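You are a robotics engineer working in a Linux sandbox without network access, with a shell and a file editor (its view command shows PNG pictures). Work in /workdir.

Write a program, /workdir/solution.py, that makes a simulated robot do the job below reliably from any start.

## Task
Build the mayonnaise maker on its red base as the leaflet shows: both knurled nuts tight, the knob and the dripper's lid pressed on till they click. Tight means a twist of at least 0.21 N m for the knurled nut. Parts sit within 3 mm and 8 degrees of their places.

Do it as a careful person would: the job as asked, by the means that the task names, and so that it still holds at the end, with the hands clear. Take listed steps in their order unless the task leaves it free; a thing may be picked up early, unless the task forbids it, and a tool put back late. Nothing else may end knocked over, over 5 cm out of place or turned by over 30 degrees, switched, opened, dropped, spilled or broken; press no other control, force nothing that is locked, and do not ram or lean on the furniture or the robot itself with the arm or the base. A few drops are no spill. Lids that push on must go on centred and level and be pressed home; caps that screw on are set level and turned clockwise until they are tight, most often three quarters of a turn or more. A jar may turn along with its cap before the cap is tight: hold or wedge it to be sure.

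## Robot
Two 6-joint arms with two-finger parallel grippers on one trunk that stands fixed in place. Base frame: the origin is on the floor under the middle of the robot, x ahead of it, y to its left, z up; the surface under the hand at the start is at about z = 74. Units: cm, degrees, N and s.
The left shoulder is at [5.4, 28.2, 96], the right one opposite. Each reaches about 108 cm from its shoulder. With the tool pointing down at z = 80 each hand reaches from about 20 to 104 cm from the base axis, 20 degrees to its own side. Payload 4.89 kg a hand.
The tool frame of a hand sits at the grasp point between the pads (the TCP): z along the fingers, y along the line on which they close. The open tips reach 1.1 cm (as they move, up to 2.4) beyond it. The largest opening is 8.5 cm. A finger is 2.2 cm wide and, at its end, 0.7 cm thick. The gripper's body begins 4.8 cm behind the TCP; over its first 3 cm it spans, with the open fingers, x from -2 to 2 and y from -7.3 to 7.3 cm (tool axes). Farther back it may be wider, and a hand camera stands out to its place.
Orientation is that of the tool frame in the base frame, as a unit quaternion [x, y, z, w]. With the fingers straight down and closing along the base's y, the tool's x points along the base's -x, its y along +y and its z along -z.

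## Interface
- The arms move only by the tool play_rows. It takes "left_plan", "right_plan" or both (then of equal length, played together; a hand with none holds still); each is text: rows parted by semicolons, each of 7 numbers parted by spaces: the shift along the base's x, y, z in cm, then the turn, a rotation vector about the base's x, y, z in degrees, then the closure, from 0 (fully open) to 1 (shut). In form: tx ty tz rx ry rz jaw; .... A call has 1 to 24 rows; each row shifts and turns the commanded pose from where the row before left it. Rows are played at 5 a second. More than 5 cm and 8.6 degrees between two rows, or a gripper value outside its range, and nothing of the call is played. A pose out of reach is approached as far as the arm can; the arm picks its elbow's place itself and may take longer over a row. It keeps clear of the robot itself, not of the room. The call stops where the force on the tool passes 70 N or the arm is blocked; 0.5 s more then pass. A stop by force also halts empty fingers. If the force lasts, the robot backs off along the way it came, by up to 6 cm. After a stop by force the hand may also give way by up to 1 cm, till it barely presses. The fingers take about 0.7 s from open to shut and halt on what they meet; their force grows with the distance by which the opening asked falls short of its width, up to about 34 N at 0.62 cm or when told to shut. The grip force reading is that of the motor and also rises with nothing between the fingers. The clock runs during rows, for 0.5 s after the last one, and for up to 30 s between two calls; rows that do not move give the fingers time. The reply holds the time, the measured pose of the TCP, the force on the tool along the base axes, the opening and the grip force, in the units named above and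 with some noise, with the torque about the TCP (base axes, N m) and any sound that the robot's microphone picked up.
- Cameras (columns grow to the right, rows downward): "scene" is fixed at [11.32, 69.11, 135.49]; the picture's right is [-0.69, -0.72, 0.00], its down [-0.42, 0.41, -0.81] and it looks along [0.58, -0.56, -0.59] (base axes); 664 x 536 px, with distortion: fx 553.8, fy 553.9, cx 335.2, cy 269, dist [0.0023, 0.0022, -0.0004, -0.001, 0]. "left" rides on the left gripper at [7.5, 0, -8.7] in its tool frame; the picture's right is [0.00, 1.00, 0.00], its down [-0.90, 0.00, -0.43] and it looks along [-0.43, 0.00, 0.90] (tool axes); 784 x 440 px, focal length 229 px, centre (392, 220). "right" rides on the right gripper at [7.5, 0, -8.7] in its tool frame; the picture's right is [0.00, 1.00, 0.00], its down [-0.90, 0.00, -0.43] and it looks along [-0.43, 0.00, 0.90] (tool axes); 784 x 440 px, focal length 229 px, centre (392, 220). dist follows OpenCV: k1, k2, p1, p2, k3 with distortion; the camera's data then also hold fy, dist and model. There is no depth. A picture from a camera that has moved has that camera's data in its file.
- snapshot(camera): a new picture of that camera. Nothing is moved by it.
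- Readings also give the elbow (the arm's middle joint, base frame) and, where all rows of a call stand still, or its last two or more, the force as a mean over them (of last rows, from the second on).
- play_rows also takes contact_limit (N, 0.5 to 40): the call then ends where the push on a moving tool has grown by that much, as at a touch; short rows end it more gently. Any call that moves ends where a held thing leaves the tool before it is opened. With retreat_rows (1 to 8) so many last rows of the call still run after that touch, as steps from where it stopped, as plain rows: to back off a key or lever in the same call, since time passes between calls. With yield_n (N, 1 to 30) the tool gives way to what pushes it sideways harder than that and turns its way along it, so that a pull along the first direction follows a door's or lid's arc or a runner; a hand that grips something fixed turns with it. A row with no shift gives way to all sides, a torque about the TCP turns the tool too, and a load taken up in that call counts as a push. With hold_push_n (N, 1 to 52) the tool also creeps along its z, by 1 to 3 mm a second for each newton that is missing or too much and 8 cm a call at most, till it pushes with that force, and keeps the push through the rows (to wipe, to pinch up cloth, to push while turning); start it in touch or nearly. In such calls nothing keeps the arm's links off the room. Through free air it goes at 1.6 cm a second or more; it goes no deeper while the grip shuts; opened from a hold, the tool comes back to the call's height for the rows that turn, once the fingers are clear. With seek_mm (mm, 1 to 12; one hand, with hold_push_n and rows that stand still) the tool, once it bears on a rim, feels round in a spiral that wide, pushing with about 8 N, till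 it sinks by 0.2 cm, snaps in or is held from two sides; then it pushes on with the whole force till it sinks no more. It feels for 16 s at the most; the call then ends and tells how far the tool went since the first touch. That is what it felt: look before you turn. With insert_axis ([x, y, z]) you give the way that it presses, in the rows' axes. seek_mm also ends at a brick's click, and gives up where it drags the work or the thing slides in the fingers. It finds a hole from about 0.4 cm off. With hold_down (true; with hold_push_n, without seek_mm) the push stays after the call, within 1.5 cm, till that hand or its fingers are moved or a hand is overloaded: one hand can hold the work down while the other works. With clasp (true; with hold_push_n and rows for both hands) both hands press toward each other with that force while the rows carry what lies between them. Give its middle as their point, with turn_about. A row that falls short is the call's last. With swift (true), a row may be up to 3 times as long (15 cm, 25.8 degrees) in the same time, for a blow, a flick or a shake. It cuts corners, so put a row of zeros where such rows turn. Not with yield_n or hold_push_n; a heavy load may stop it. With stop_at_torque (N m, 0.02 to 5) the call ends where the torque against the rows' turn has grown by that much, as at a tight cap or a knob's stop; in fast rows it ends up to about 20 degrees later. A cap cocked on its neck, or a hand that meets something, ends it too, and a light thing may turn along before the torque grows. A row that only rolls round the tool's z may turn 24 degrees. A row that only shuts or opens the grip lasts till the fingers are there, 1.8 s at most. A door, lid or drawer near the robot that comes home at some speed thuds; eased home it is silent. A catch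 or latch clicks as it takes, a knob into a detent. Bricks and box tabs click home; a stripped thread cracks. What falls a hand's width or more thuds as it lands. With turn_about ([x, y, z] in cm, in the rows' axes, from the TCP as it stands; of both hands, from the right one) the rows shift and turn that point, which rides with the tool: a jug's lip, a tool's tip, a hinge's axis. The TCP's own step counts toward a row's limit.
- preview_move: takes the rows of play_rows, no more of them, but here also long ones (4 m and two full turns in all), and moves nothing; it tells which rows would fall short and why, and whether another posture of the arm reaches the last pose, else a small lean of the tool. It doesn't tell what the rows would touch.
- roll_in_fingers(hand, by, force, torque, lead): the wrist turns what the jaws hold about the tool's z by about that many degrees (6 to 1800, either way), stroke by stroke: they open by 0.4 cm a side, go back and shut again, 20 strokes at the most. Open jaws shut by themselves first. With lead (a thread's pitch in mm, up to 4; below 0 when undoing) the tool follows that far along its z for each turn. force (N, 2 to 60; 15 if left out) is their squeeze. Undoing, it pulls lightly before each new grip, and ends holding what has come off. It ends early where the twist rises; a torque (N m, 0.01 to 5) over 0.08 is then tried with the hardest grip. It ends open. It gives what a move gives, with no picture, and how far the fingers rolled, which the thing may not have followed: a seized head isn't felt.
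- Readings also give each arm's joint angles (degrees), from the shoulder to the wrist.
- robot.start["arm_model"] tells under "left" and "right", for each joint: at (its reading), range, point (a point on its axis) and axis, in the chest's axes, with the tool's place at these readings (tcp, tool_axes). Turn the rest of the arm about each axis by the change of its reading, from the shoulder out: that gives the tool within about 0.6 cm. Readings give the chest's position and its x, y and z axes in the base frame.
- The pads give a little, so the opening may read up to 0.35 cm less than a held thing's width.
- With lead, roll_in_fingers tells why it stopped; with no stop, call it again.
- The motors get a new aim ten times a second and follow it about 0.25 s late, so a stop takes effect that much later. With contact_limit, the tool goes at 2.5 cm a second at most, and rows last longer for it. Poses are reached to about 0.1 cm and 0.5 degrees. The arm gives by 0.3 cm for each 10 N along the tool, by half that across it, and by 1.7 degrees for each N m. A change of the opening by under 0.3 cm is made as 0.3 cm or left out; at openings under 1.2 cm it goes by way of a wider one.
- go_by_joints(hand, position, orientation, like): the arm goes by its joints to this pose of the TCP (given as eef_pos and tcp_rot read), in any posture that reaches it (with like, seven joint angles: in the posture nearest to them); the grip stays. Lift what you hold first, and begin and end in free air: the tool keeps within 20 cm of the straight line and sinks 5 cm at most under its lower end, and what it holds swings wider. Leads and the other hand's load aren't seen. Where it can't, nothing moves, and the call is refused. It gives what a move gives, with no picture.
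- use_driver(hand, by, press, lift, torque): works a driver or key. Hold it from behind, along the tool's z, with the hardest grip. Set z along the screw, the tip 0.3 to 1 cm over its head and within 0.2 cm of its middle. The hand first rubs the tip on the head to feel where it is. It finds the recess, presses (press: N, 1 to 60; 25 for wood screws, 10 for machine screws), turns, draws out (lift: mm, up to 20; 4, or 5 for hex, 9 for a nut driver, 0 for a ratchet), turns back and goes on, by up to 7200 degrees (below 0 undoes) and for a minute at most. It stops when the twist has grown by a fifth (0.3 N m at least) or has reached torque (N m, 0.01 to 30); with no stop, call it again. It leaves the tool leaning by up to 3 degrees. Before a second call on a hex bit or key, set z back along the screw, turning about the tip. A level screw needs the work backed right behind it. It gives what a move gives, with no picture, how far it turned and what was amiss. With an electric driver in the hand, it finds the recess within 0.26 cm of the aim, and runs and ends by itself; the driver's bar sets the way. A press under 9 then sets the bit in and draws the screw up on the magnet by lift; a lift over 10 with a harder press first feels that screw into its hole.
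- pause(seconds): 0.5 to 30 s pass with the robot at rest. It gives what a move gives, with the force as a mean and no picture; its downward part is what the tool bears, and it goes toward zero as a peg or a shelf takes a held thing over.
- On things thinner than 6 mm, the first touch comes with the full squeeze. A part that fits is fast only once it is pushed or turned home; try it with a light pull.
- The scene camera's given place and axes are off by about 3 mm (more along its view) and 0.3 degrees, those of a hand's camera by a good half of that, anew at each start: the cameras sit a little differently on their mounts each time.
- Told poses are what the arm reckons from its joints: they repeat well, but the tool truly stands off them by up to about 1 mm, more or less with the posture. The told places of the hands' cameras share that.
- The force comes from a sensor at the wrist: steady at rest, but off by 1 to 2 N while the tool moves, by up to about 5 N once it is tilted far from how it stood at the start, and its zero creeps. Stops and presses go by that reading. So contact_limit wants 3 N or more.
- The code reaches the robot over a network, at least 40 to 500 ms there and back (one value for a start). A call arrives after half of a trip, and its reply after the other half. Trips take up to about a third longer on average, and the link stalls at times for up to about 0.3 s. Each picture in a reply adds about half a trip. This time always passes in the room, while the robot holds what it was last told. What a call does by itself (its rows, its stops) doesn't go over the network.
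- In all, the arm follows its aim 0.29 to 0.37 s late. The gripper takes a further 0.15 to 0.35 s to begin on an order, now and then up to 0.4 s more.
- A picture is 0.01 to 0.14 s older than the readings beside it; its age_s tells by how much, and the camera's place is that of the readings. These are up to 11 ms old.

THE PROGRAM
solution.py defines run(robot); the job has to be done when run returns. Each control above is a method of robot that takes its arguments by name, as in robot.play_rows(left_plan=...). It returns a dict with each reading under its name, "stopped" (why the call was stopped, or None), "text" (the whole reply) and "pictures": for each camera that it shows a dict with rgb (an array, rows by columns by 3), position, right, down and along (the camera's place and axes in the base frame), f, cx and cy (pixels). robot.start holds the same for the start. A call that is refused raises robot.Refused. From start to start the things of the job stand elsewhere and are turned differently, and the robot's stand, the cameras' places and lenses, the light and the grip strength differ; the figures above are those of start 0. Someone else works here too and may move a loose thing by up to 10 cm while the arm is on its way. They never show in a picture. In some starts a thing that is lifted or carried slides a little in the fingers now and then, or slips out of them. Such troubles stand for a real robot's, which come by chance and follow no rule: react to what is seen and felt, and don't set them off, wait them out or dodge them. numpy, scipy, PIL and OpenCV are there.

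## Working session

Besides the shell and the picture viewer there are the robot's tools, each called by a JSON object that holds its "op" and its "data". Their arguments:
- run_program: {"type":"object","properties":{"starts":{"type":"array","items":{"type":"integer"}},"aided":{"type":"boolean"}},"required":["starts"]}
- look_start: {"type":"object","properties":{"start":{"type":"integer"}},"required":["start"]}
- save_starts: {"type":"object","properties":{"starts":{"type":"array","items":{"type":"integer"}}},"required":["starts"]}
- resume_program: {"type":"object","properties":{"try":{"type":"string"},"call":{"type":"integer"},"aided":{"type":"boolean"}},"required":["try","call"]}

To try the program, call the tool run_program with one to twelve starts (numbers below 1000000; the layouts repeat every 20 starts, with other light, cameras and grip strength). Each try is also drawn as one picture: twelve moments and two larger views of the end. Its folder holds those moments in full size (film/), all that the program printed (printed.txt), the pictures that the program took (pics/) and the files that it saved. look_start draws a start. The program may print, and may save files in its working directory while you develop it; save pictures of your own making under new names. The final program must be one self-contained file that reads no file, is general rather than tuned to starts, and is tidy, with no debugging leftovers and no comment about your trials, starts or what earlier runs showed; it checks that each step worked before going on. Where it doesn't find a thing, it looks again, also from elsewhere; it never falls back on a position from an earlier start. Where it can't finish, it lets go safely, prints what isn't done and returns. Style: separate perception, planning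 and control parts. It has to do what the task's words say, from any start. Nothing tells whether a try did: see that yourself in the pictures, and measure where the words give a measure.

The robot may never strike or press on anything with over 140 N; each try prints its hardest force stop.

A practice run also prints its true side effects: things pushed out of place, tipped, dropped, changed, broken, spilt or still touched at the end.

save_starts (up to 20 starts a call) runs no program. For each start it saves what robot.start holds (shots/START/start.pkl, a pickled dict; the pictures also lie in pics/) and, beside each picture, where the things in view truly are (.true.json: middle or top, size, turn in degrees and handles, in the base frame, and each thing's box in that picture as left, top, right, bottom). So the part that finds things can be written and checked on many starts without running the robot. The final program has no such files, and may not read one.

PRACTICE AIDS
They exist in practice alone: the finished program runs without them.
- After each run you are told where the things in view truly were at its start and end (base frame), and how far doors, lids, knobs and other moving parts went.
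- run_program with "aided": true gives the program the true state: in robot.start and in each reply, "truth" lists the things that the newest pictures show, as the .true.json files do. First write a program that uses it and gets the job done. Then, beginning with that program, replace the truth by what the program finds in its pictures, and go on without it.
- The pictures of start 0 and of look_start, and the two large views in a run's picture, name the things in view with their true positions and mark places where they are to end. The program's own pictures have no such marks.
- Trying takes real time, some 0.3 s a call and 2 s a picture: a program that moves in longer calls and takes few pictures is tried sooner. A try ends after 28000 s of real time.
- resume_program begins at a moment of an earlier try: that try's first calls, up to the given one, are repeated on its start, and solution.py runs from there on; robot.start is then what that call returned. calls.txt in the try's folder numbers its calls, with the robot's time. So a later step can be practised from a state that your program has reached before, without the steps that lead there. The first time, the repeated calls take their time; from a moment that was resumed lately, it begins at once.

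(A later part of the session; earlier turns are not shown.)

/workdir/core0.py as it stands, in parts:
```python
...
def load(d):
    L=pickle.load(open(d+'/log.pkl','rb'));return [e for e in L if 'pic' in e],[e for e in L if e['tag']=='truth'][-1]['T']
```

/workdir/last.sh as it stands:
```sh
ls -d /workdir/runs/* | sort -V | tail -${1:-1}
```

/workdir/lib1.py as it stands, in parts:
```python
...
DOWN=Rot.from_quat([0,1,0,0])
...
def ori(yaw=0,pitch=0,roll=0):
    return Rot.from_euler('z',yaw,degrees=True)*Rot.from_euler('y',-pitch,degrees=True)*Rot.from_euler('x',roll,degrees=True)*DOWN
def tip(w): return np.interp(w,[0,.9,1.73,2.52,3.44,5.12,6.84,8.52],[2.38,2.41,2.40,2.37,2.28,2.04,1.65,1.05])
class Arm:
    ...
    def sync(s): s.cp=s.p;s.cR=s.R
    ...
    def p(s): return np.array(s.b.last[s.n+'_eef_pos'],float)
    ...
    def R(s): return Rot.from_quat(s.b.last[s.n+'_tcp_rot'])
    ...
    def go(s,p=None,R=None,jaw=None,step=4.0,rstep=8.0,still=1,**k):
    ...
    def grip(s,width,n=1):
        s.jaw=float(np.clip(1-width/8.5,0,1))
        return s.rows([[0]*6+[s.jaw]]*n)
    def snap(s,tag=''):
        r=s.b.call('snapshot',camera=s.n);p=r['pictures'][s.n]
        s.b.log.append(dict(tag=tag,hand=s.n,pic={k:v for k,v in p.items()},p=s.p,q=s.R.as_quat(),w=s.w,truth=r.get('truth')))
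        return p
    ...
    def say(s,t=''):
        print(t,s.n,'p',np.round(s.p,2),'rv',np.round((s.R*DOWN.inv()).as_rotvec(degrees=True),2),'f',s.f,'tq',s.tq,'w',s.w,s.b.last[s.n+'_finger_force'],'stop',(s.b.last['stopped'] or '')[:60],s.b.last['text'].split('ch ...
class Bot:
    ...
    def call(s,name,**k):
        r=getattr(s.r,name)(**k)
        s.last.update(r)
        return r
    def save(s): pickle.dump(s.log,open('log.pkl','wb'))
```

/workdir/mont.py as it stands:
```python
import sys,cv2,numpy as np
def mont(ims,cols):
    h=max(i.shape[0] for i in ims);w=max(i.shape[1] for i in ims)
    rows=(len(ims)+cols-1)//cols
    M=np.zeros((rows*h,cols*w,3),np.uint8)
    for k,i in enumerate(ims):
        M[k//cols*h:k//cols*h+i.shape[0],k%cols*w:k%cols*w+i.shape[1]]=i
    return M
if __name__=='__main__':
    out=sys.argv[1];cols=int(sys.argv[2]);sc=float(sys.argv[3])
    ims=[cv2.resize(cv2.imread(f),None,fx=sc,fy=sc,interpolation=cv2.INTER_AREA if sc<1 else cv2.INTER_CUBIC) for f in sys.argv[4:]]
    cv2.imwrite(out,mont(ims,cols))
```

View /workdir/v/a.png

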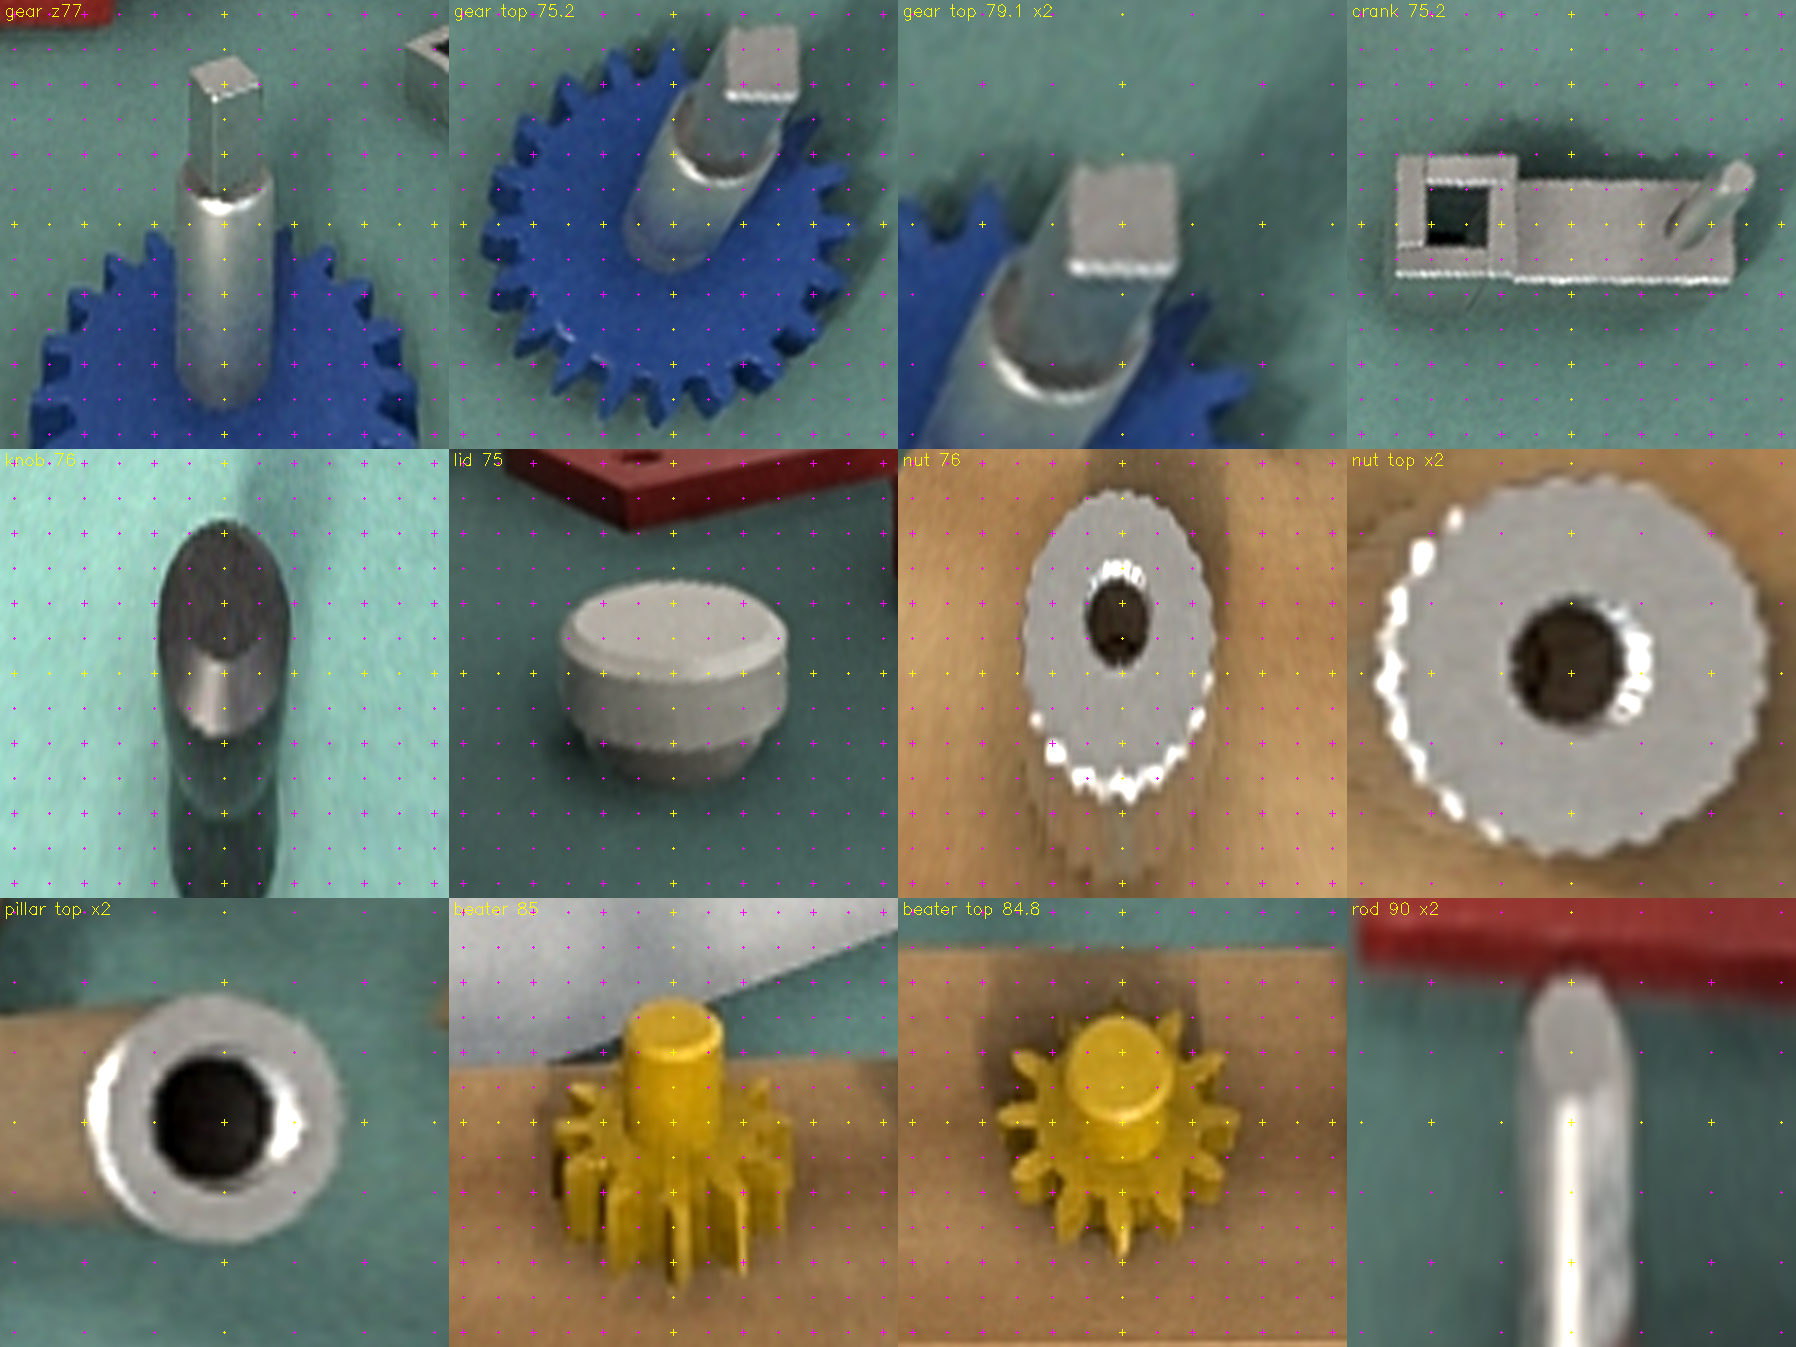

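```bash
cd /workdir; cat > mech.py <<'EOF'
def rz(a): return Rot.from_euler('z',a,degrees=True)
def wrap(a,p=360): return (a+p/2)%p-p/2
def reach(hand,p,R):
    z=R.apply([0,0,1]);w=np.array(p)-24.2*z-[6,42 if hand=='left' else -42,96]
    a=np.arctan2(w[1],w[0])-(1 if hand=='right' else -1)*np.arcsin(13.4/np.hypot(w[0],w[1]))
    n=np.array([-np.sin(a),np.cos(a),0]);d=np.cross(z,n);d/=np.linalg.norm(d)
    q=w-10*d;q-=n*(q@n);return np.linalg.norm(q)
def run(robot):
    b=Bot(robot);L=b.L;R=b.R
    known={}
    def truth(A,tag):
        A.snap(tag);T={}
        for t in b.last['truth']: T.setdefault(t['name'],[]).append(t)
        known.update({k:v for k,v in T.items()});return T
    def near(T,name,p): return min(T[name],key=lambda t:np.linalg.norm(np.array(t['centre'][:len(p)])-p))
    def show(t,tag=''): print('   T',tag,t['name'],t['centre'],t['yaw'],t['tilt'],t['foot_top_z'],{k:v for k,v in t.items() if k not in('name','centre','yaw','tilt','foot_top_z','size','box')})
    def loc(t,x,y): return np.array([*t['centre'][:2],0])+rz(t['yaw']).apply([x,y,0])
    def travel(A,p,Rr,z=100,jaw=None):
        z=max(z,p[2]);A.go([*A.cp[:2],max(z,A.cp[2])],still=0) if A.cp[2]<z-.5 else 0
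        A.go([*p[:2],z],Rr,jaw=jaw,still=0);A.go(p)
    def park(A): travel(A,np.array([45,45 if A is L else -45,102.]),ori(),z=97)
    def step(A,name,near0,off,ref,tipz,w,yaw,pitch,target,entry,seat,yawfix=None,extra=2,press=0):
        """off: grasp point from bbox centre; ref: reference point from bbox centre; tipz: above foot"""
        print('=====',name,A.n,'t',b.last['t'])
        t=near(known,name,near0)
        for k in range(4):
            y=yaw(t) if callable(yaw) else yaw;Rr=ori(y,pitch)
            g=loc(t,*off)+[0,0,t['foot_top_z'][0]+tipz+1.1*np.sin(np.radians(pitch))];p=g-Rr.apply([0,0,tip(w)])
            h=p+[0,0,t['foot_top_z'][1]-g[2]+2.5]
            travel(A,h,Rr,z=96,jaw=1-(w+extra)/8.5);t2=near(truth(A,name+' hover'),name,t['centre'])
            if np.linalg.norm(np.array(t2['centre'])-t['centre'])<.05: break
            print('MOVED',t['centre'],t2['centre']);t=t2
        A.go(p,contact_limit=8,step=1);A.snap(name+' around');A.grip(0,2);A.say('gripped')
        def inhand(tag):
            T=truth(A,name+' '+tag);u=near(T,name,A.p);d=A.R.inv().apply(np.array(u['centre'])-A.p)
            print('  in hand',tag,d.round(2),'yaw',round(wrap(u['yaw']-(A.R*DOWN.inv()).as_euler('ZYX',degrees=True)[0]),1),'tilt',u['tilt'],'w',A.w);return u,T
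        inhand('gripped');up=A.cp[2]-t['foot_top_z'][0]
        A.go([*A.cp[:2],max(92.3,entry+1)+up]);u,T=inhand('lifted')
        xy,ty=target(known);dy=yawfix(u['yaw'],ty) if yawfix else 0
        for k in range(2):
            r=loc(u,*ref);Rn=rz(dy)*A.cR;pn=xy+rz(dy).apply(A.cp-r);pn[2]=A.cp[2]
            if k: pn[2]+=entry+.5-u['foot_top_z'][0]
            else: print('reach',reach(A.n,pn,Rn))
            A.go(pn,Rn);u,T=inhand('over%d'%k);xy,ty=target(known);dy=yawfix(u['yaw'],ty) if yawfix else 0
        up=A.cp[2]-u['foot_top_z'][0]
        A.go([*A.cp[:2],max(entry-1,seat+.3)+up],step=.25,contact_limit=4,still=0);A.say('entered, foot %.2f'%(A.p[2]-up))
        if not b.last['stopped']: A.go([*A.cp[:2],seat-.25+up],step=.4,contact_limit=5,still=0)
        A.say('down, foot %.2f want %.2f'%(A.p[2]-up,seat));u,T=inhand('down');show(u)
        return u,w
    def release(A,name,w,extra=1.6):
        A.grip(w+extra,2);A.go(A.cp+[0,0,3],contact_limit=8,step=1);A.go([*A.cp[:2],max(97,A.cp[2])]);T=truth(A,name+' done')
        show(near(T,name,A.p-[0,0,10]),'done');show(known['mixer base'][0]);b.save()
    rod=lambda x,y=0:(lambda K:(loc(K['mixer base'][0],x,y),K['mixer base'][0]['yaw']))
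    deck=lambda x,y:(lambda K:(loc(K['gear deck'][0],x,y+.2),K['gear deck'][0]['yaw']))
    same=lambda a,t:wrap(t-a)
    park(L);R.go([66,-10,108],ori(0,15));truth(R,'survey');T0=dict(known);park(R);L.go([62,25,108],ori(0,15));truth(L,'survey');T0={**known,**T0};known.update(T0)
    two=lambda n:sorted([t['centre'] for t in T0[n]],key=lambda c:-c[1])
    print({k:len(v) for k,v in T0.items()})
    u,w=step(L,'mixing bowl',[75,40],(0,-5.4),(0,0),6.0,.3,lambda t:t['yaw'],0,rod(0),76.2,75.4,same);release(L,'mixing bowl',w);park(L)
    for c,k in zip(two('tall pillar'),(-1,1)):
        known['tall pillar']=T0['tall pillar']
        u,w=step(R,'tall pillar',c,(0,0),(0,0),6.5,1.7,30,20,rod(8.5*k),90.6,76);release(R,'tall pillar',w)
    park(R)
    u,w=step(L,'gear deck',[55,35],(-6.3,.2),(0,.2),.12,3.6,lambda t:t['yaw']+180,0,rod(0),90.6,84.5,same);release(L,'gear deck',w);park(L)
    for c,k in zip(two('geared beater'),(-1,1)):
        known['geared beater']=T0['geared beater']
        u,w=step(R,'geared beater',c,(0,0),(0,0),10.0,1.4,15,28,deck(2.2*k,-1.2),85.7,77);release(R,'geared beater',w)
    u,w=step(R,'drive gear',[48,0],(0,0),(0,0),1.8,1.3,0,0,deck(0,2.2),87.6,85.7,lambda a,t:wrap(t-a,90));release(R,'drive gear',w)
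    for c,k in zip(two('short spacer'),(-1,1)):
        known['short spacer']=T0['short spacer']
        u,w=step(R,'short spacer',c,(0,0),(0,0),.8,1.7,10,15,rod(8.5*k),90.6,85.7);release(R,'short spacer',w)
    park(R);known['top bridge']=T0['top bridge']
    u,w=step(L,'top bridge',[78,13],(0,0),(0,-.9),.12,5.4,lambda t:t['yaw'],0,rod(0),90.8,88.2,same,extra=1.2);release(L,'top bridge',w);park(L)
    b.save()
EOF
cat lib1.py mech.py > solution.py
```

```text
(no output)
```

{"op": "run_program", "data": {"starts": [0], "aided": true}}

```text
start 0: the program ran to its end; ended at 314 s after 233 calls; force stops 0; side effects: none; picture: runs/008_start0/film.png
truly, at the start (base frame, cm): mixer base middle [64.6, 10.6, 82.3], turned -91.0 degrees; mixing bowl middle [75.2, 40.8, 78.1], turned -82.0 degrees; gear deck middle [55.6, 37.9, 75.0], turned -68.0 degrees; geared beater middle [89.8, -4.8, 80.8], turned -121.0 degrees; geared beater middle [86.7, -9.9, 80.8], turned -121.0 degrees; drive gear middle [47.2, -2.9, 76.5], turned -61.0 degrees; top bridge middle [78.8, 13.0, 74.5], turned -93.0 degrees; crank arm middle [55.5, -9.9, 75.2], turned -56.0 degrees; oil dripper middle [83.9, -14.6, 85.3], turned -121.0 degrees; tall pillar middle [70.6, -16.5, 79.4], turned -105.0 degrees; short spacer middle [73.2, -6.9, 76.4], turned -105.0 degrees; tall pillar middle [69.2, -21.3, 79.4], turned -105.0 degrees; short spacer middle [71.9, -11.7, 76.4], turned -105.0 degrees; crank knob middle [45.6, -14.4, 75.6], turned -66.0 degrees; dripper lid middle [68.9, 27.9, 74.9], turned -78.0 degrees; knurled nut middle [67.7, -8.0, 76.0], turned -105.0 degrees
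truly, at the end (base frame, cm): mixer base middle [64.6, 10.6, 82.3], turned -91.0 degrees; mixing bowl middle [64.7, 10.5, 79.7], turned -91.0 degrees; gear deck middle [64.4, 10.6, 85.7], turned -91.0 degrees; geared beater middle [63.5, 12.9, 82.7], turned -120.0 degrees; geared beater middle [63.4, 8.4, 82.7], turned -121.0 degrees; drive gear middle [66.8, 10.6, 88.5], turned -85.0 degrees; top bridge middle [65.6, 10.6, 88.9], turned -91.0 degrees; crank arm middle [55.5, -9.9, 75.2], turned -56.0 degrees; oil dripper middle [83.9, -14.6, 85.3], turned -119.0 degrees; tall pillar middle [64.8, 19.1, 80.5], turned -105.0 degrees; tall pillar middle [64.5, 2.1, 80.5], turned -105.0 degrees; short spacer middle [64.4, 2.1, 87.1], turned -105.0 degrees; crank knob middle [45.6, -14.4, 75.6], turned -66.0 degrees; dripper lid middle [68.9, 27.9, 74.9], turned -78.0 degrees; knurled nut middle [67.7, -8.0, 76.0], turned -105.0 degrees; knurled nut middle [65.6, -15.7, 76.0], turned -105.0 degrees
 yaw -114.9 tilt 0 w 1.68
   T  short spacer [64.8, 19.1, 87.2] -105.0 0 [85.9, 88.4] {}
   T done short spacer [64.8, 19.1, 87.1] -105.0 0 [85.9, 88.4] {}
   T  mixer base [64.6, 10.6, 82.3] -91.0 0 [74.0, 90.6] {}
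===== short spacer right t 254.1
gripped right p [ 71.35 -11.81  78.61] rv [  1.38 -15.2    9.9 ] f [0.2 0.6 0.3] tq [-0.09  0.04  0.  ] w 1.68 33.7 stop  
  in hand gripped [0.01 0.01 2.18] yaw -115.0 tilt 0 w 1.68
  in hand lifted [0.08 0.05 2.2 ] yaw -114.8 tilt 0 w 1.68
reach 59.8606760549788
  in hand over0 [0.03 0.06 2.16] yaw -114.9 tilt 0 w 1.68
  in hand over1 [ 0.07 -0.    2.21] yaw -115.0 tilt 0 w 1.68
entered, foot 89.60 right p [63.91  2.01 93.  ] rv [  1.38 -15.07   9.89] f [0.  1.2 0.8] tq [-0.17  0.03 -0.02] w 1.68 34.1 stop  
down, foot 85.89 want 85.70 right p [63.95  2.   89.29] rv [  1.38 -15.2    9.9 ] f [0.5 1.  1.2] tq [-0.13  0.06 -0.02] w 1.68 34.0 stop stopped in row 11 (right hand): the force on the tool change stopped in row 11 (right hand): the force on the tool changed by as much as was asked; the commanded pose now lies on the row's line, as far along as the tool got
  in hand down [0.04 0.   2.26] yaw -115.0 tilt 0 w 1.68
   T  short spacer [64.5, 2.1, 87.1] -105.0 0 [85.9, 88.4] {}
   T done short spacer [64.5, 2.1, 87.1] -105.0 0 [85.9, 88.4] {}
   T  mixer base [64.6, 10.6, 82.3] -91.0 0 [74.0, 90.6] {}
===== top bridge left t 284.3
gripped left p [78.82 12.9  76.15] rv [  0.13   0.   -93.24] f [-1.4 -0.5  1.1] tq [ 0.31 -0.13  0.09] w 5.4 33.5 stop  
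  in hand gripped [ 0.1  -0.03  1.65] yaw 0.2 tilt 0 w 5.4
  in hand lifted [ 0.09 -0.02  1.68] yaw 0.2 tilt 0 w 5.4
reach 60.328210138813674
  in hand over0 [0.08 0.02 1.66] yaw -0.0 tilt 0 w 5.4
  in hand over1 [0.1  0.06 1.66] yaw -0.0 tilt 0 w 5.4
entered, foot 89.84 left p [65.54 10.51 91.94] rv [  0.26   0.26 -91.13] f [ 0.8 -0.3 -2. ] tq [0.03 0.14 0.01] w 5.4 34.1 stop  
down, foot 88.43 want 88.20 left p [65.53 10.49 90.53] rv [  0.26   0.26 -91.13] f [ 0.9 -0.5 -1.4] tq [0.04 0.12 0.01] w 5.4 33.4 stop stopped in row 5 (left hand): the force on the tool changed  stopped in row 5 (left hand): the force on the tool changed by as much as was asked; the commanded pose now lies on the row's line, as far along as the tool got
  in hand down [0.1  0.07 1.63] yaw 0.1 tilt 0 w 5.4
   T  top bridge [65.6, 10.6, 88.9] -91.0 0 [88.4, 89.4] {}
   T done top bridge [65.6, 10.6, 88.9] -91.0 4 [88.2, 89.6] {}
   T  mixer base [64.6, 10.6, 82.3] -91.0 0 [74.0, 90.6] {}
```

```bash
cd /workdir; cut -c1-170 runs/008_start0/printed.txt | grep -v 'mixer base' | grep -v 'in hand \(over0\|gripped\|lifted\)' | head -90
```

```text
===== mixing bowl left t 11.8
gripped left p [69.79 40.03 82.44] rv [  0.    -0.13 -82.13] f [ 0.4 -0.7  1.5] tq [0.13 0.07 0.01] w 0.36 30.3 stop  
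reach 58.050981921763324
  in hand over1 [-0.02  5.35  4.32] yaw -0.1 tilt 0 w 0.36
entered, foot 75.77 left p [59.28 10.62 84.36] rv [ -0.13   0.   -90.89] f [-0.4 -0.3 -1. ] tq [0.05 0.03 0.02] w 0.36 30.1 stop  
down, foot 75.46 want 75.40 left p [59.27 10.62 84.05] rv [ -0.13   0.   -90.89] f [ 0.  -0.5  1.1] tq [ 0.07 -0.01  0.02] w 0.36 30.5 stop stopped in row 2 (left hand): 
  in hand down [-0.03  5.44  4.34] yaw -0.1 tilt 0 w 0.36
   T  mixing bowl [64.7, 10.5, 79.7] -91.0 0 [75.6, 83.8] {}
   T done mixing bowl [64.7, 10.5, 79.7] -91.0 0 [75.6, 83.8] {}
===== tall pillar right t 41.8
gripped right p [ 69.9  -16.83  84.31] rv [  5.48 -19.58  29.6 ] f [0.3 1.3 0.7] tq [-0.16  0.05 -0.05] w 1.8 33.7 stop  
reach 70.06275113871135
  in hand over1 [ 0.98 -0.04  4.78] yaw -134.9 tilt 0 w 1.8
entered, foot 89.53 right p [64.21 18.71 98.66] rv [  5.48 -19.58  29.6 ] f [-0.3  0.3  0.5] tq [-0.09 -0.02 -0.04] w 1.8 33.7 stop  
down, foot 76.18 want 76.00 right p [64.19 18.75 85.31] rv [  5.48 -19.58  29.6 ] f [0.2 0.9 1.1] tq [-0.08 -0.08 -0.05] w 1.8 33.2 stop stopped in row 11 (right hand): t
  in hand down [ 0.99 -0.02  4.76] yaw -134.9 tilt 0 w 1.8
   T  tall pillar [64.8, 19.1, 80.5] -105.0 0 [76.2, 84.7] {}
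   T done tall pillar [64.8, 19.1, 80.4] -105.0 0 [76.2, 84.7] {}
===== tall pillar right t 72.8
gripped right p [ 68.44 -21.77  84.34] rv [  5.24 -19.33  29.69] f [-0.1  0.8  0.9] tq [-0.09  0.02 -0.04] w 1.8 33.5 stop  
reach 58.7779109591571
  in hand over1 [0.79 0.02 4.9 ] yaw -135.0 tilt 0 w 1.8
entered, foot 89.64 right p [63.63  1.66 98.77] rv [  5.12 -19.33  29.69] f [ 0.4  1.2 -0.6] tq [-0.16  0.03 -0.04] w 1.8 34.1 stop  
down, foot 76.22 want 76.00 right p [63.71  1.65 85.35] rv [  5.24 -19.46  29.71] f [-0.6  1.   0.6] tq [-0.14 -0.13 -0.07] w 1.8 33.7 stop stopped in row 11 (right hand)
  in hand down [ 0.8  -0.01  4.87] yaw -135.0 tilt 0 w 1.8
   T  tall pillar [64.5, 2.1, 80.5] -105.0 0 [76.2, 84.7] {}
   T done tall pillar [64.5, 2.1, 80.4] -105.0 0 [76.2, 84.7] {}
===== gear deck left t 108.9
gripped left p [53.38 43.82 76.41] rv [  0.13   0.13 111.76] f [-2.4 -0.9  7.3] tq [0.23 0.25 0.08] w 3.6 34.1 stop  
reach 57.29640911391546
  in hand over1 [6.24 0.15 1.38] yaw -179.9 tilt 0 w 3.6
entered, foot 89.57 left p [64.68 16.86 91.95] rv [ 0.25  0.25 88.87] f [ 0.1 -0.4 -0.6] tq [0.15 0.02 0.01] w 3.6 33.4 stop  
down, foot 84.68 want 84.50 left p [64.71 16.87 87.06] rv [ 0.25  0.25 88.7 ] f [-0.1 -0.1  1. ] tq [0.09 0.03 0.01] w 3.6 34.3 stop stopped in row 14 (left hand): the fo
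  in hand down [6.28 0.16 1.26] yaw -179.7 tilt 0 w 3.6
   T  gear deck [64.4, 10.6, 85.8] -91.0 0 [84.7, 86.8] {}
   T done gear deck [64.4, 10.6, 85.7] -91.0 0 [84.7, 86.8] {}
===== geared beater right t 141.5
gripped right p [88.52 -5.11 87.73] rv [  3.37 -27.74  14.86] f [0.  0.7 0.4] tq [-0.1   0.01 -0.05] w 1.36 33.3 stop  
reach 63.889804837775664
lag [0.238 0.015 0.019] chest axes: [[1.0, 0.0, -0.0001], [0.0, 1.0, 0.0], [0.0001, 0.0, 1.0]]
lag [0.218 0.035 0.019] chest axes: [[1.0, 0.0, -0.0001], [0.0, 1.0, 0.0], [0.0001, 0.0, 1.0]]
lag [0.228 0.035 0.019] chest axes: [[1.0, 0.0, -0.0001], [0.0, 1.0, 0.0], [0.0001, 0.0, 1.0]]
lag [0.267 0.032 0.029] chest axes: [[1.0, 0.0, 0.0], [0.0, 1.0, 0.0], [0.0, 0.0, 1.0]]
lag [ 0.257  0.032 -0.001] chest axes: [[1.0, 0.0, 0.0], [0.0, 1.0, 0.0], [0.0, 0.0, 1.0]]
lag [0.257 0.032 0.009] chest axes: [[1.0, 0.0, 0.0], [0.0, 1.0, 0.0], [0.0, 0.0, 1.0]]
  in hand over1 [ 2.09 -0.01  6.74] yaw -135.2 tilt 0 w 1.36
lag [0.217 0.052 0.039] chest axes: [[1.0, 0.0, 0.0], [0.0, 1.0, 0.0], [0.0, 0.0, 1.0]]
lag [0.217 0.042 0.049] chest axes: [[1.0, 0.0, 0.0], [0.0, 1.0, 0.0], [0.0, 0.0, 1.0]]
lag [0.217 0.042 0.049] chest axes: [[1.0, 0.0, 0.0], [0.0, 1.0, 0.0], [0.0, 0.0, 1.0]]
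entered, foot 84.65 right p [62.17 12.5  97.19] rv [  3.37 -27.74  14.86] f [0.4 0.8 0.4] tq [-0.11  0.07 -0.05] w 1.36 33.9 stop  
down, foot 77.05 want 77.00 right p [62.18 12.54 89.59] rv [  3.37 -27.74  14.86] f [0.2 0.9 1.2] tq [-0.16  0.03 -0.07] w 1.36 33.3 stop stopped in row 20 (right hand): 
  in hand down [2.01 0.04 6.73] yaw -135.2 tilt 0 w 1.36
   T  geared beater [63.5, 12.9, 82.7] -120.0 0 [77.0, 88.3] {}
   T done geared beater [63.5, 12.9, 82.7] -121.0 0 [77.0, 88.3] {}
===== geared beater right t 181.2
gripped right p [ 85.55 -10.27  87.78] rv [  3.48 -27.75  14.51] f [1.5 1.3 1.4] tq [-0.14  0.11 -0.06] w 1.36 34.2 stop  
reach 60.83539385944642
  in hand over1 [ 2.19 -0.04  6.81] yaw -135.7 tilt 0 w 1.36
entered, foot 84.69 right p [62.27  8.08 97.33] rv [  3.71 -27.86  14.39] f [ 0.2  1.2 -0.1] tq [-0.16  0.02 -0.08] w 1.36 33.2 stop  
down, foot 77.04 want 77.00 right p [62.28  8.09 89.68] rv [  3.71 -27.97  14.39] f [0.6 0.5 1.5] tq [-0.1   0.08 -0.02] w 1.36 34.2 stop stopped in row 20 (right hand): 
  in hand down [2.27 0.   6.7 ] yaw -135.7 tilt 0 w 1.36
   T  geared beater [63.4, 8.4, 82.7] -121.0 0 [77.0, 88.3] {}
   T done geared beater [63.4, 8.4, 82.7] -121.0 0 [77.0, 88.3] {}
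===== drive gear right t 207.6
gripped right p [47.19 -2.93 78.23] rv [0.23 0.11 0.11] f [0.  0.4 0.6] tq [-0.06  0.    0.01] w 1.4 33.5 stop  
reach 73.51792105955627
  in hand over1 [-0.09  0.04  1.67] yaw -61.1 tilt 0 w 1.4
entered, foot 86.82 right p [66.79 10.59 91.13] rv [  0.35   0.12 -29.91] f [-0.1  1.1  1.3] tq [-0.13 -0.02  0.02] w 1.4 33.6 stop stopped in row 6 (right hand): the for
down, foot 86.82 want 85.70 right p [66.79 10.59 91.13] rv [  0.35   0.12 -29.91] f [-0.1  1.1  1.3] tq [-0.13 -0.02  0.02] w 1.4 33.6 stop stopped in row 6 (right hand):
  in hand down [-0.01  0.    1.73] yaw -61.1 tilt 0 w 1.4
   T  drive gear [66.8, 10.6, 89.4] -91.0 0 [86.9, 92.0] {}
   T done drive gear [66.8, 10.6, 88.4] -85.0 0 [85.9, 91.0] {}
===== short spacer right t 229.4
gripped right p [72.65 -6.99 78.52] rv [  1.04 -15.07   9.78] f [-0.2  1.   0.8] tq [-0.14 -0.01 -0.03] w 1.68 33.8 stop  
reach 71.51834625232941
  in hand over1 [0.01 0.05 2.16] yaw -114.9 tilt 0 w 1.68
entered, foot 89.57 right p [64.27 18.95 92.87] rv [  1.04 -15.07   9.78] f [-0.3  1.2  1.2] tq [-0.19  0.03 -0.04] w 1.68 33.5 stop  
down, foot 85.95 want 85.70 right p [64.24 18.97 89.25] rv [  1.04 -15.07   9.78] f [0.5 1.6 1.5] tq [-0.17  0.06 -0.04] w 1.68 33.7 stop stopped in row 11 (right hand): 
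  in hand down [-0.02  0.04  2.13] yaw -114.9 tilt 0 w 1.68
   T  short spacer [64.8, 19.1, 87.2] -105.0 0 [85.9, 88.4] {}
   T done short spacer [64.8, 19.1, 87.1] -105.0 0 [85.9, 88.4] {}
===== short spacer right t 254.1
gripped right p [ 71.35 -11.81  78.61] rv [  1.38 -15.2    9.9 ] f [0.2 0.6 0.3] tq [-0.09  0.04  0.  ] w 1.68 33.7 stop  
reach 59.8606760549788
  in hand over1 [ 0.07 -0.    2.21] yaw -115.0 tilt 0 w 1.68
entered, foot 89.60 right p [63.91  2.01 93.  ] rv [  1.38 -15.07   9.89] f [0.  1.2 0.8] tq [-0.17  0.03 -0.02] w 1.68 34.1 stop  
down, foot 85.89 want 85.70 right p [63.95  2.   89.29] rv [  1.38 -15.2    9.9 ] f [0.5 1.  1.2] tq [-0.13  0.06 -0.02] w 1.68 34.0 stop stopped in row 11 (right hand): 
  in hand down [0.04 0.   2.26] yaw -115.0 tilt 0 w 1.68
   T  short spacer [64.5, 2.1, 87.1] -105.0 0 [85.9, 88.4] {}
   T done short spacer [64.5, 2.1, 87.1] -105.0 0 [85.9, 88.4] {}
```

```bash
cd /workdir; rm v/a.png; python -c "
import pickle,cv2,numpy as np
from mont import mont
L=pickle.load(open('runs/008_start0/log.pkl','rb'))
ims=[]
for e in L:
    if e['tag'] in('drive gear over1','drive gear down','drive gear done','top bridge done'):
        o=e['pic']['rgb'][...,::-1].copy();o=cv2.resize(o[60:380,172:612],None,fx=1.6,fy=1.6,interpolation=cv2.INTER_CUBIC);cv2.putText(o,e['tag'],(4,16),0,.55,(0,255,255),1);ims.append(o)
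cv2.imwrite('v/a.png',mont(ims,2))
"
```

```text
(no output)
```

View /workdir/v/a.png

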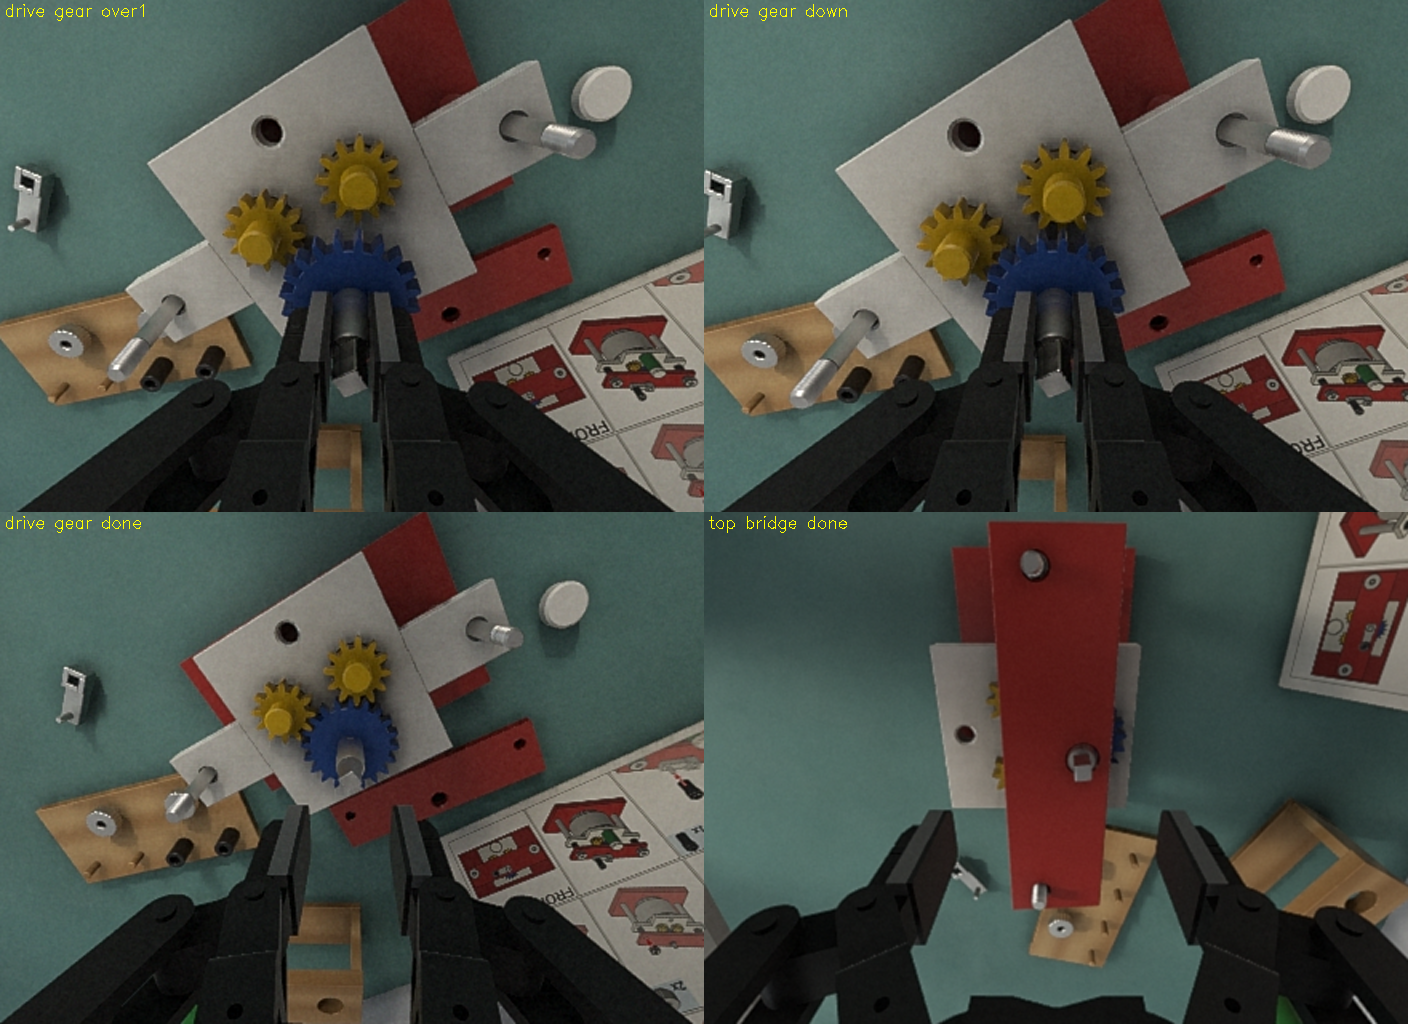

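```bash
cd /workdir; tail -3 runs/008_start0/calls.txt | cut -c1-200; python - <<'EOF'
s=open('mech.py').read()
i=s.index("    park(L);R.go([66,-10,108]")
head=s[:i]
open('mech_head.py','w').write(head)
open('mech2.py','w').write(head+'''    R.go([66,-10,108],ori(0,15));truth(R,'survey');T0=dict(known);park(R);L.go([62,25,108],ori(0,15));truth(L,'survey');T0={**known,**T0};known.update(T0);park(L)
    two=lambda n:sorted([t['centre'] for t in T0[n]],key=lambda c:-c[1])
    print({k:len(v) for k,v in T0.items()})
    for c,k in zip(two('knurled nut'),(-1,1)):
        known['knurled nut']=T0['knurled nut']
        u,w=step(R,'knurled nut',c,(0,0),(0,0),.2,2.8,0,0,rod(8.5*k),90.6,89.4)
        for i in range(4):
            r=b.call('roll_in_fingers',hand='right',by=720,force=15,torque=.3,lead=1.25);R.sync();R.jaw=1-R.w/8.5;R.say('rolled');print(r['text'].split('chest axes')[-1][-400:],r['stopped'],r['t'],[k for k in r if not k.startswith(('left','right'))])
            T=truth(R,'rolled');show(near(T,'knurled nut',R.p));show(T['mixer base'][0]);show(T['top bridge'][0])
            if r['stopped']: break
        release(R,'knurled nut',w)
''')
EOF
cat lib1.py mech2.py > solution.py
```

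```text
231 309.6 s play_rows
232 312.8 s play_rows
233 313.9 s play_rows
```

{"op": "resume_program", "data": {"try": "008_start0", "call": 233, "aided": true}}

```text
start 0: the program ran to its end; ended at 530 s after 38 calls; force stops 0; side effects: none; picture: runs/009_start0/film.png
truly, at the start (base frame, cm): mixer base middle [64.6, 10.6, 82.3], turned -91.0 degrees; mixing bowl middle [75.2, 40.8, 78.1], turned -82.0 degrees; gear deck middle [55.6, 37.9, 75.0], turned -68.0 degrees; geared beater middle [89.8, -4.8, 80.8], turned -121.0 degrees; geared beater middle [86.7, -9.9, 80.8], turned -121.0 degrees; drive gear middle [47.2, -2.9, 76.5], turned -61.0 degrees; top bridge middle [78.8, 13.0, 74.5], turned -93.0 degrees; crank arm middle [55.5, -9.9, 75.2], turned -56.0 degrees; oil dripper middle [83.9, -14.6, 85.3], turned -121.0 degrees; tall pillar middle [70.6, -16.5, 79.4], turned -105.0 degrees; short spacer middle [73.2, -6.9, 76.4], turned -105.0 degrees; tall pillar middle [69.2, -21.3, 79.4], turned -105.0 degrees; short spacer middle [71.9, -11.7, 76.4], turned -105.0 degrees; crank knob middle [45.6, -14.4, 75.6], turned -66.0 degrees; dripper lid middle [68.9, 27.9, 74.9], turned -78.0 degrees; knurled nut middle [67.7, -8.0, 76.0], turned -105.0 degrees
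truly, at the end (base frame, cm): mixer base middle [64.6, 10.6, 82.3], turned -91.0 degrees; mixing bowl middle [64.7, 10.5, 79.7], turned -90.0 degrees; gear deck middle [64.4, 10.6, 85.7], turned -91.0 degrees; geared beater middle [63.5, 12.9, 82.7], turned -120.0 degrees; geared beater middle [63.4, 8.4, 82.7], turned -121.0 degrees; drive gear middle [66.8, 10.6, 88.4], turned -85.0 degrees; top bridge middle [65.5, 10.6, 88.9], turned -91.0 degrees; crank arm middle [55.5, -9.9, 75.2], turned -56.0 degrees; oil dripper middle [83.9, -14.6, 85.3], turned -119.0 degrees; tall pillar middle [64.7, 19.1, 80.4], turned -105.0 degrees; tall pillar middle [64.4, 2.1, 80.4], turned -105.0 degrees; short spacer middle [64.4, 2.1, 87.1], turned -105.0 degrees; crank knob middle [45.6, -14.4, 75.6], turned -66.0 degrees; dripper lid middle [68.9, 27.9, 74.9], turned -78.0 degrees; knurled nut middle [64.7, 19.1, 90.2], turned -124.0 degrees; knurled nut middle [65.6, -15.6, 76.0], turned -105.0 degrees
1.7] {}
rolled right p [64.78 19.07 92.4 ] rv [ 0.69 -0.23  0.46] f [-0.6  0.5  0.4] tq [-0.08 -0.08  0.01] w 4.08 0.1 stop  fingers rolled: 720.0
strokes: 6
: [[1.0, 0.0, 0.0], [0.0, 1.0, 0.0], [0.0, 0.0, 1.0]]
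fingers rolled: 720.0
strokes: 6 None 401.2 ['stopped', 'text', 't', 'chest position', 'chest axes', 'fingers rolled', 'strokes', 'truth', 'pictures']
   T  knurled nut [64.7, 19.1, 90.7] -105.0 0 [89.9, 91.5] {}
   T  mixer base [64.6, 10.6, 82.3] -91.0 0 [74.0, 90.6] {}
   T  top bridge [65.5, 10.6, 88.9] -91.0 6 [88.1, 89.7] {}
rolled right p [64.79 19.05 92.23] rv [ 0.46 -0.11  1.15] f [-1.4  0.1  0.6] tq [-0.01 -0.19  0.01] w 4.08 0.1 stop  fingers rolled: 720.0
strokes: 6
: [[1.0, 0.0, 0.0], [0.0, 1.0, 0.0], [0.0, 0.0, 1.0]]
fingers rolled: 720.0
strokes: 6 None 455.9 ['stopped', 'text', 't', 'chest position', 'chest axes', 'fingers rolled', 'strokes', 'truth', 'pictures']
   T  knurled nut [64.7, 19.1, 90.4] -104.0 0 [89.6, 91.2] {}
   T  mixer base [64.6, 10.6, 82.3] -91.0 0 [74.0, 90.6] {}
   T  top bridge [65.5, 10.6, 88.9] -91.0 7 [88.1, 89.7] {}
rolled right p [64.72 19.05 92.03] rv [1.26 0.11 1.37] f [-1.1  0.   0. ] tq [ 0.01 -0.14  0.  ] w 4.12 0.1 stop  fingers rolled: 720.0
strokes: 6
: [[1.0, 0.0, 0.0], [0.0, 1.0, 0.0], [0.0, 0.0, 1.0]]
fingers rolled: 720.0
strokes: 6 None 509.9 ['stopped', 'text', 't', 'chest position', 'chest axes', 'fingers rolled', 'strokes', 'truth', 'pictures']
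   T  knurled nut [64.7, 19.1, 90.2] -103.0 0 [89.4, 91.0] {}
   T  mixer base [64.6, 10.6, 82.3] -91.0 0 [74.0, 90.6] {}
   T  top bridge [65.4, 10.5, 88.9] -91.0 0 [88.4, 89.4] {}
rolled right p [64.73 19.07 92.  ] rv [  1.04   0.35 -17.94] f [-1.1  0.4  1. ] tq [-0.05 -0.16  0.01] w 4.12 0.1 stop the twist at the wrist rose to the torque asked for fingers rolled: 15.0
strokes: 2
stopped: the twist at the wrist rose to the torque asked for
: [[1.0, 0.0, 0.0], [0.0, 1.0, 0.0], [0.0, 0.0, 1.0]]
fingers rolled: 15.0
strokes: 2
stopped: the twist at the wrist rose to the torque asked for the twist at the wrist rose to the torque asked for 524.3 ['stopped', 'text', 't', 'chest position', 'chest axes', 'fingers rolled', 'strokes', 'truth', 'pictures']
   T  knurled nut [64.7, 19.1, 90.2] -124.0 0 [89.4, 91.0] {}
   T  mixer base [64.6, 10.6, 82.3] -91.0 0 [74.0, 90.6] {}
   T  top bridge [65.5, 10.6, 88.9] -91.0 0 [88.4, 89.4] {}
   T done knurled nut [64.7, 19.1, 90.2] -124.0 0 [89.4, 91.0] {}
   T  mixer base [64.6, 10.6, 82.3] -91.0 0 [74.0, 90.6] {}
```

```bash
cd /workdir; cut -c1-420 $(sh last.sh)/printed.txt | grep -v 'in hand \(over0\|gripped\|lifted\)' | head -70
```

```text
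{'mixer base': 1, 'mixing bowl': 1, 'gear deck': 1, 'geared beater': 2, 'drive gear': 1, 'top bridge': 1, 'crank arm': 1, 'oil dripper': 1, 'tall pillar': 2, 'short spacer': 2, 'crank knob': 1, 'dripper lid': 1, 'knurled nut': 1}
===== knurled nut right t 327.0
lag [0.01  0.03  0.223] chest axes: [[1.0, 0.0, 0.0], [0.0, 1.0, 0.0], [0.0, 0.0, 1.0]]
lag [0.01  0.03  0.203] chest axes: [[1.0, 0.0, 0.0], [0.0, 1.0, 0.0], [0.0, 0.0, 1.0]]
lag [0.01  0.03  0.213] chest axes: [[1.0, 0.0, 0.0], [0.0, 1.0, 0.0], [0.0, 0.0, 1.0]]
gripped right p [67.69 -8.06 77.63] rv [0.   0.   0.11] f [-0.6 -1.4  2.9] tq [ 0.07 -0.1   0.01] w 2.68 33.8 stop  
reach 77.21347609588446
  in hand over1 [-0.09  0.03  1.67] yaw -105.1 tilt 0 w 2.68
entered, foot 89.91 right p [64.71 19.07 92.55] rv [0.11 0.11 0.11] f [0.1 0.2 0.4] tq [ 0.05 -0.02  0.03] w 2.68 34.0 stop stopped in row 6 (right hand): the force on the tool changed stopped in row 6 (right hand): the force on the tool changed by as much as was asked; the commanded pose now lies on the row's line, as far along as the tool got
down, foot 89.91 want 89.40 right p [64.71 19.07 92.55] rv [0.11 0.11 0.11] f [0.1 0.2 0.4] tq [ 0.05 -0.02  0.03] w 2.68 34.0 stop stopped in row 6 (right hand): the force on the tool changed stopped in row 6 (right hand): the force on the tool changed by as much as was asked; the commanded pose now lies on the row's line, as far along as the tool got
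  in hand down [0.01 0.03 1.65] yaw -105.1 tilt 0 w 2.68
   T  knurled nut [64.7, 19.1, 90.9] -105.0 0 [90.1, 91.7] {}
rolled right p [64.78 19.07 92.4 ] rv [ 0.69 -0.23  0.46] f [-0.6  0.5  0.4] tq [-0.08 -0.08  0.01] w 4.08 0.1 stop  fingers rolled: 720.0
strokes: 6
: [[1.0, 0.0, 0.0], [0.0, 1.0, 0.0], [0.0, 0.0, 1.0]]
fingers rolled: 720.0
strokes: 6 None 401.2 ['stopped', 'text', 't', 'chest position', 'chest axes', 'fingers rolled', 'strokes', 'truth', 'pictures']
   T  knurled nut [64.7, 19.1, 90.7] -105.0 0 [89.9, 91.5] {}
   T  mixer base [64.6, 10.6, 82.3] -91.0 0 [74.0, 90.6] {}
   T  top bridge [65.5, 10.6, 88.9] -91.0 6 [88.1, 89.7] {}
rolled right p [64.79 19.05 92.23] rv [ 0.46 -0.11  1.15] f [-1.4  0.1  0.6] tq [-0.01 -0.19  0.01] w 4.08 0.1 stop  fingers rolled: 720.0
strokes: 6
: [[1.0, 0.0, 0.0], [0.0, 1.0, 0.0], [0.0, 0.0, 1.0]]
fingers rolled: 720.0
strokes: 6 None 455.9 ['stopped', 'text', 't', 'chest position', 'chest axes', 'fingers rolled', 'strokes', 'truth', 'pictures']
   T  knurled nut [64.7, 19.1, 90.4] -104.0 0 [89.6, 91.2] {}
   T  mixer base [64.6, 10.6, 82.3] -91.0 0 [74.0, 90.6] {}
   T  top bridge [65.5, 10.6, 88.9] -91.0 7 [88.1, 89.7] {}
rolled right p [64.72 19.05 92.03] rv [1.26 0.11 1.37] f [-1.1  0.   0. ] tq [ 0.01 -0.14  0.  ] w 4.12 0.1 stop  fingers rolled: 720.0
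strokes: 6
: [[1.0, 0.0, 0.0], [0.0, 1.0, 0.0], [0.0, 0.0, 1.0]]
fingers rolled: 720.0
strokes: 6 None 509.9 ['stopped', 'text', 't', 'chest position', 'chest axes', 'fingers rolled', 'strokes', 'truth', 'pictures']
   T  knurled nut [64.7, 19.1, 90.2] -103.0 0 [89.4, 91.0] {}
   T  mixer base [64.6, 10.6, 82.3] -91.0 0 [74.0, 90.6] {}
   T  top bridge [65.4, 10.5, 88.9] -91.0 0 [88.4, 89.4] {}
rolled right p [64.73 19.07 92.  ] rv [  1.04   0.35 -17.94] f [-1.1  0.4  1. ] tq [-0.05 -0.16  0.01] w 4.12 0.1 stop the twist at the wrist rose to the torque asked for fingers rolled: 15.0
strokes: 2
stopped: the twist at the wrist rose to the torque asked for
: [[1.0, 0.0, 0.0], [0.0, 1.0, 0.0], [0.0, 0.0, 1.0]]
fingers rolled: 15.0
strokes: 2
stopped: the twist at the wrist rose to the torque asked for the twist at the wrist rose to the torque asked for 524.3 ['stopped', 'text', 't', 'chest position', 'chest axes', 'fingers rolled', 'strokes', 'truth', 'pictures']
   T  knurled nut [64.7, 19.1, 90.2] -124.0 0 [89.4, 91.0] {}
   T  mixer base [64.6, 10.6, 82.3] -91.0 0 [74.0, 90.6] {}
   T  top bridge [65.5, 10.6, 88.9] -91.0 0 [88.4, 89.4] {}
   T done knurled nut [64.7, 19.1, 90.2] -124.0 0 [89.4, 91.0] {}
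   T  mixer base [64.6, 10.6, 82.3] -91.0 0 [74.0, 90.6] {}
```

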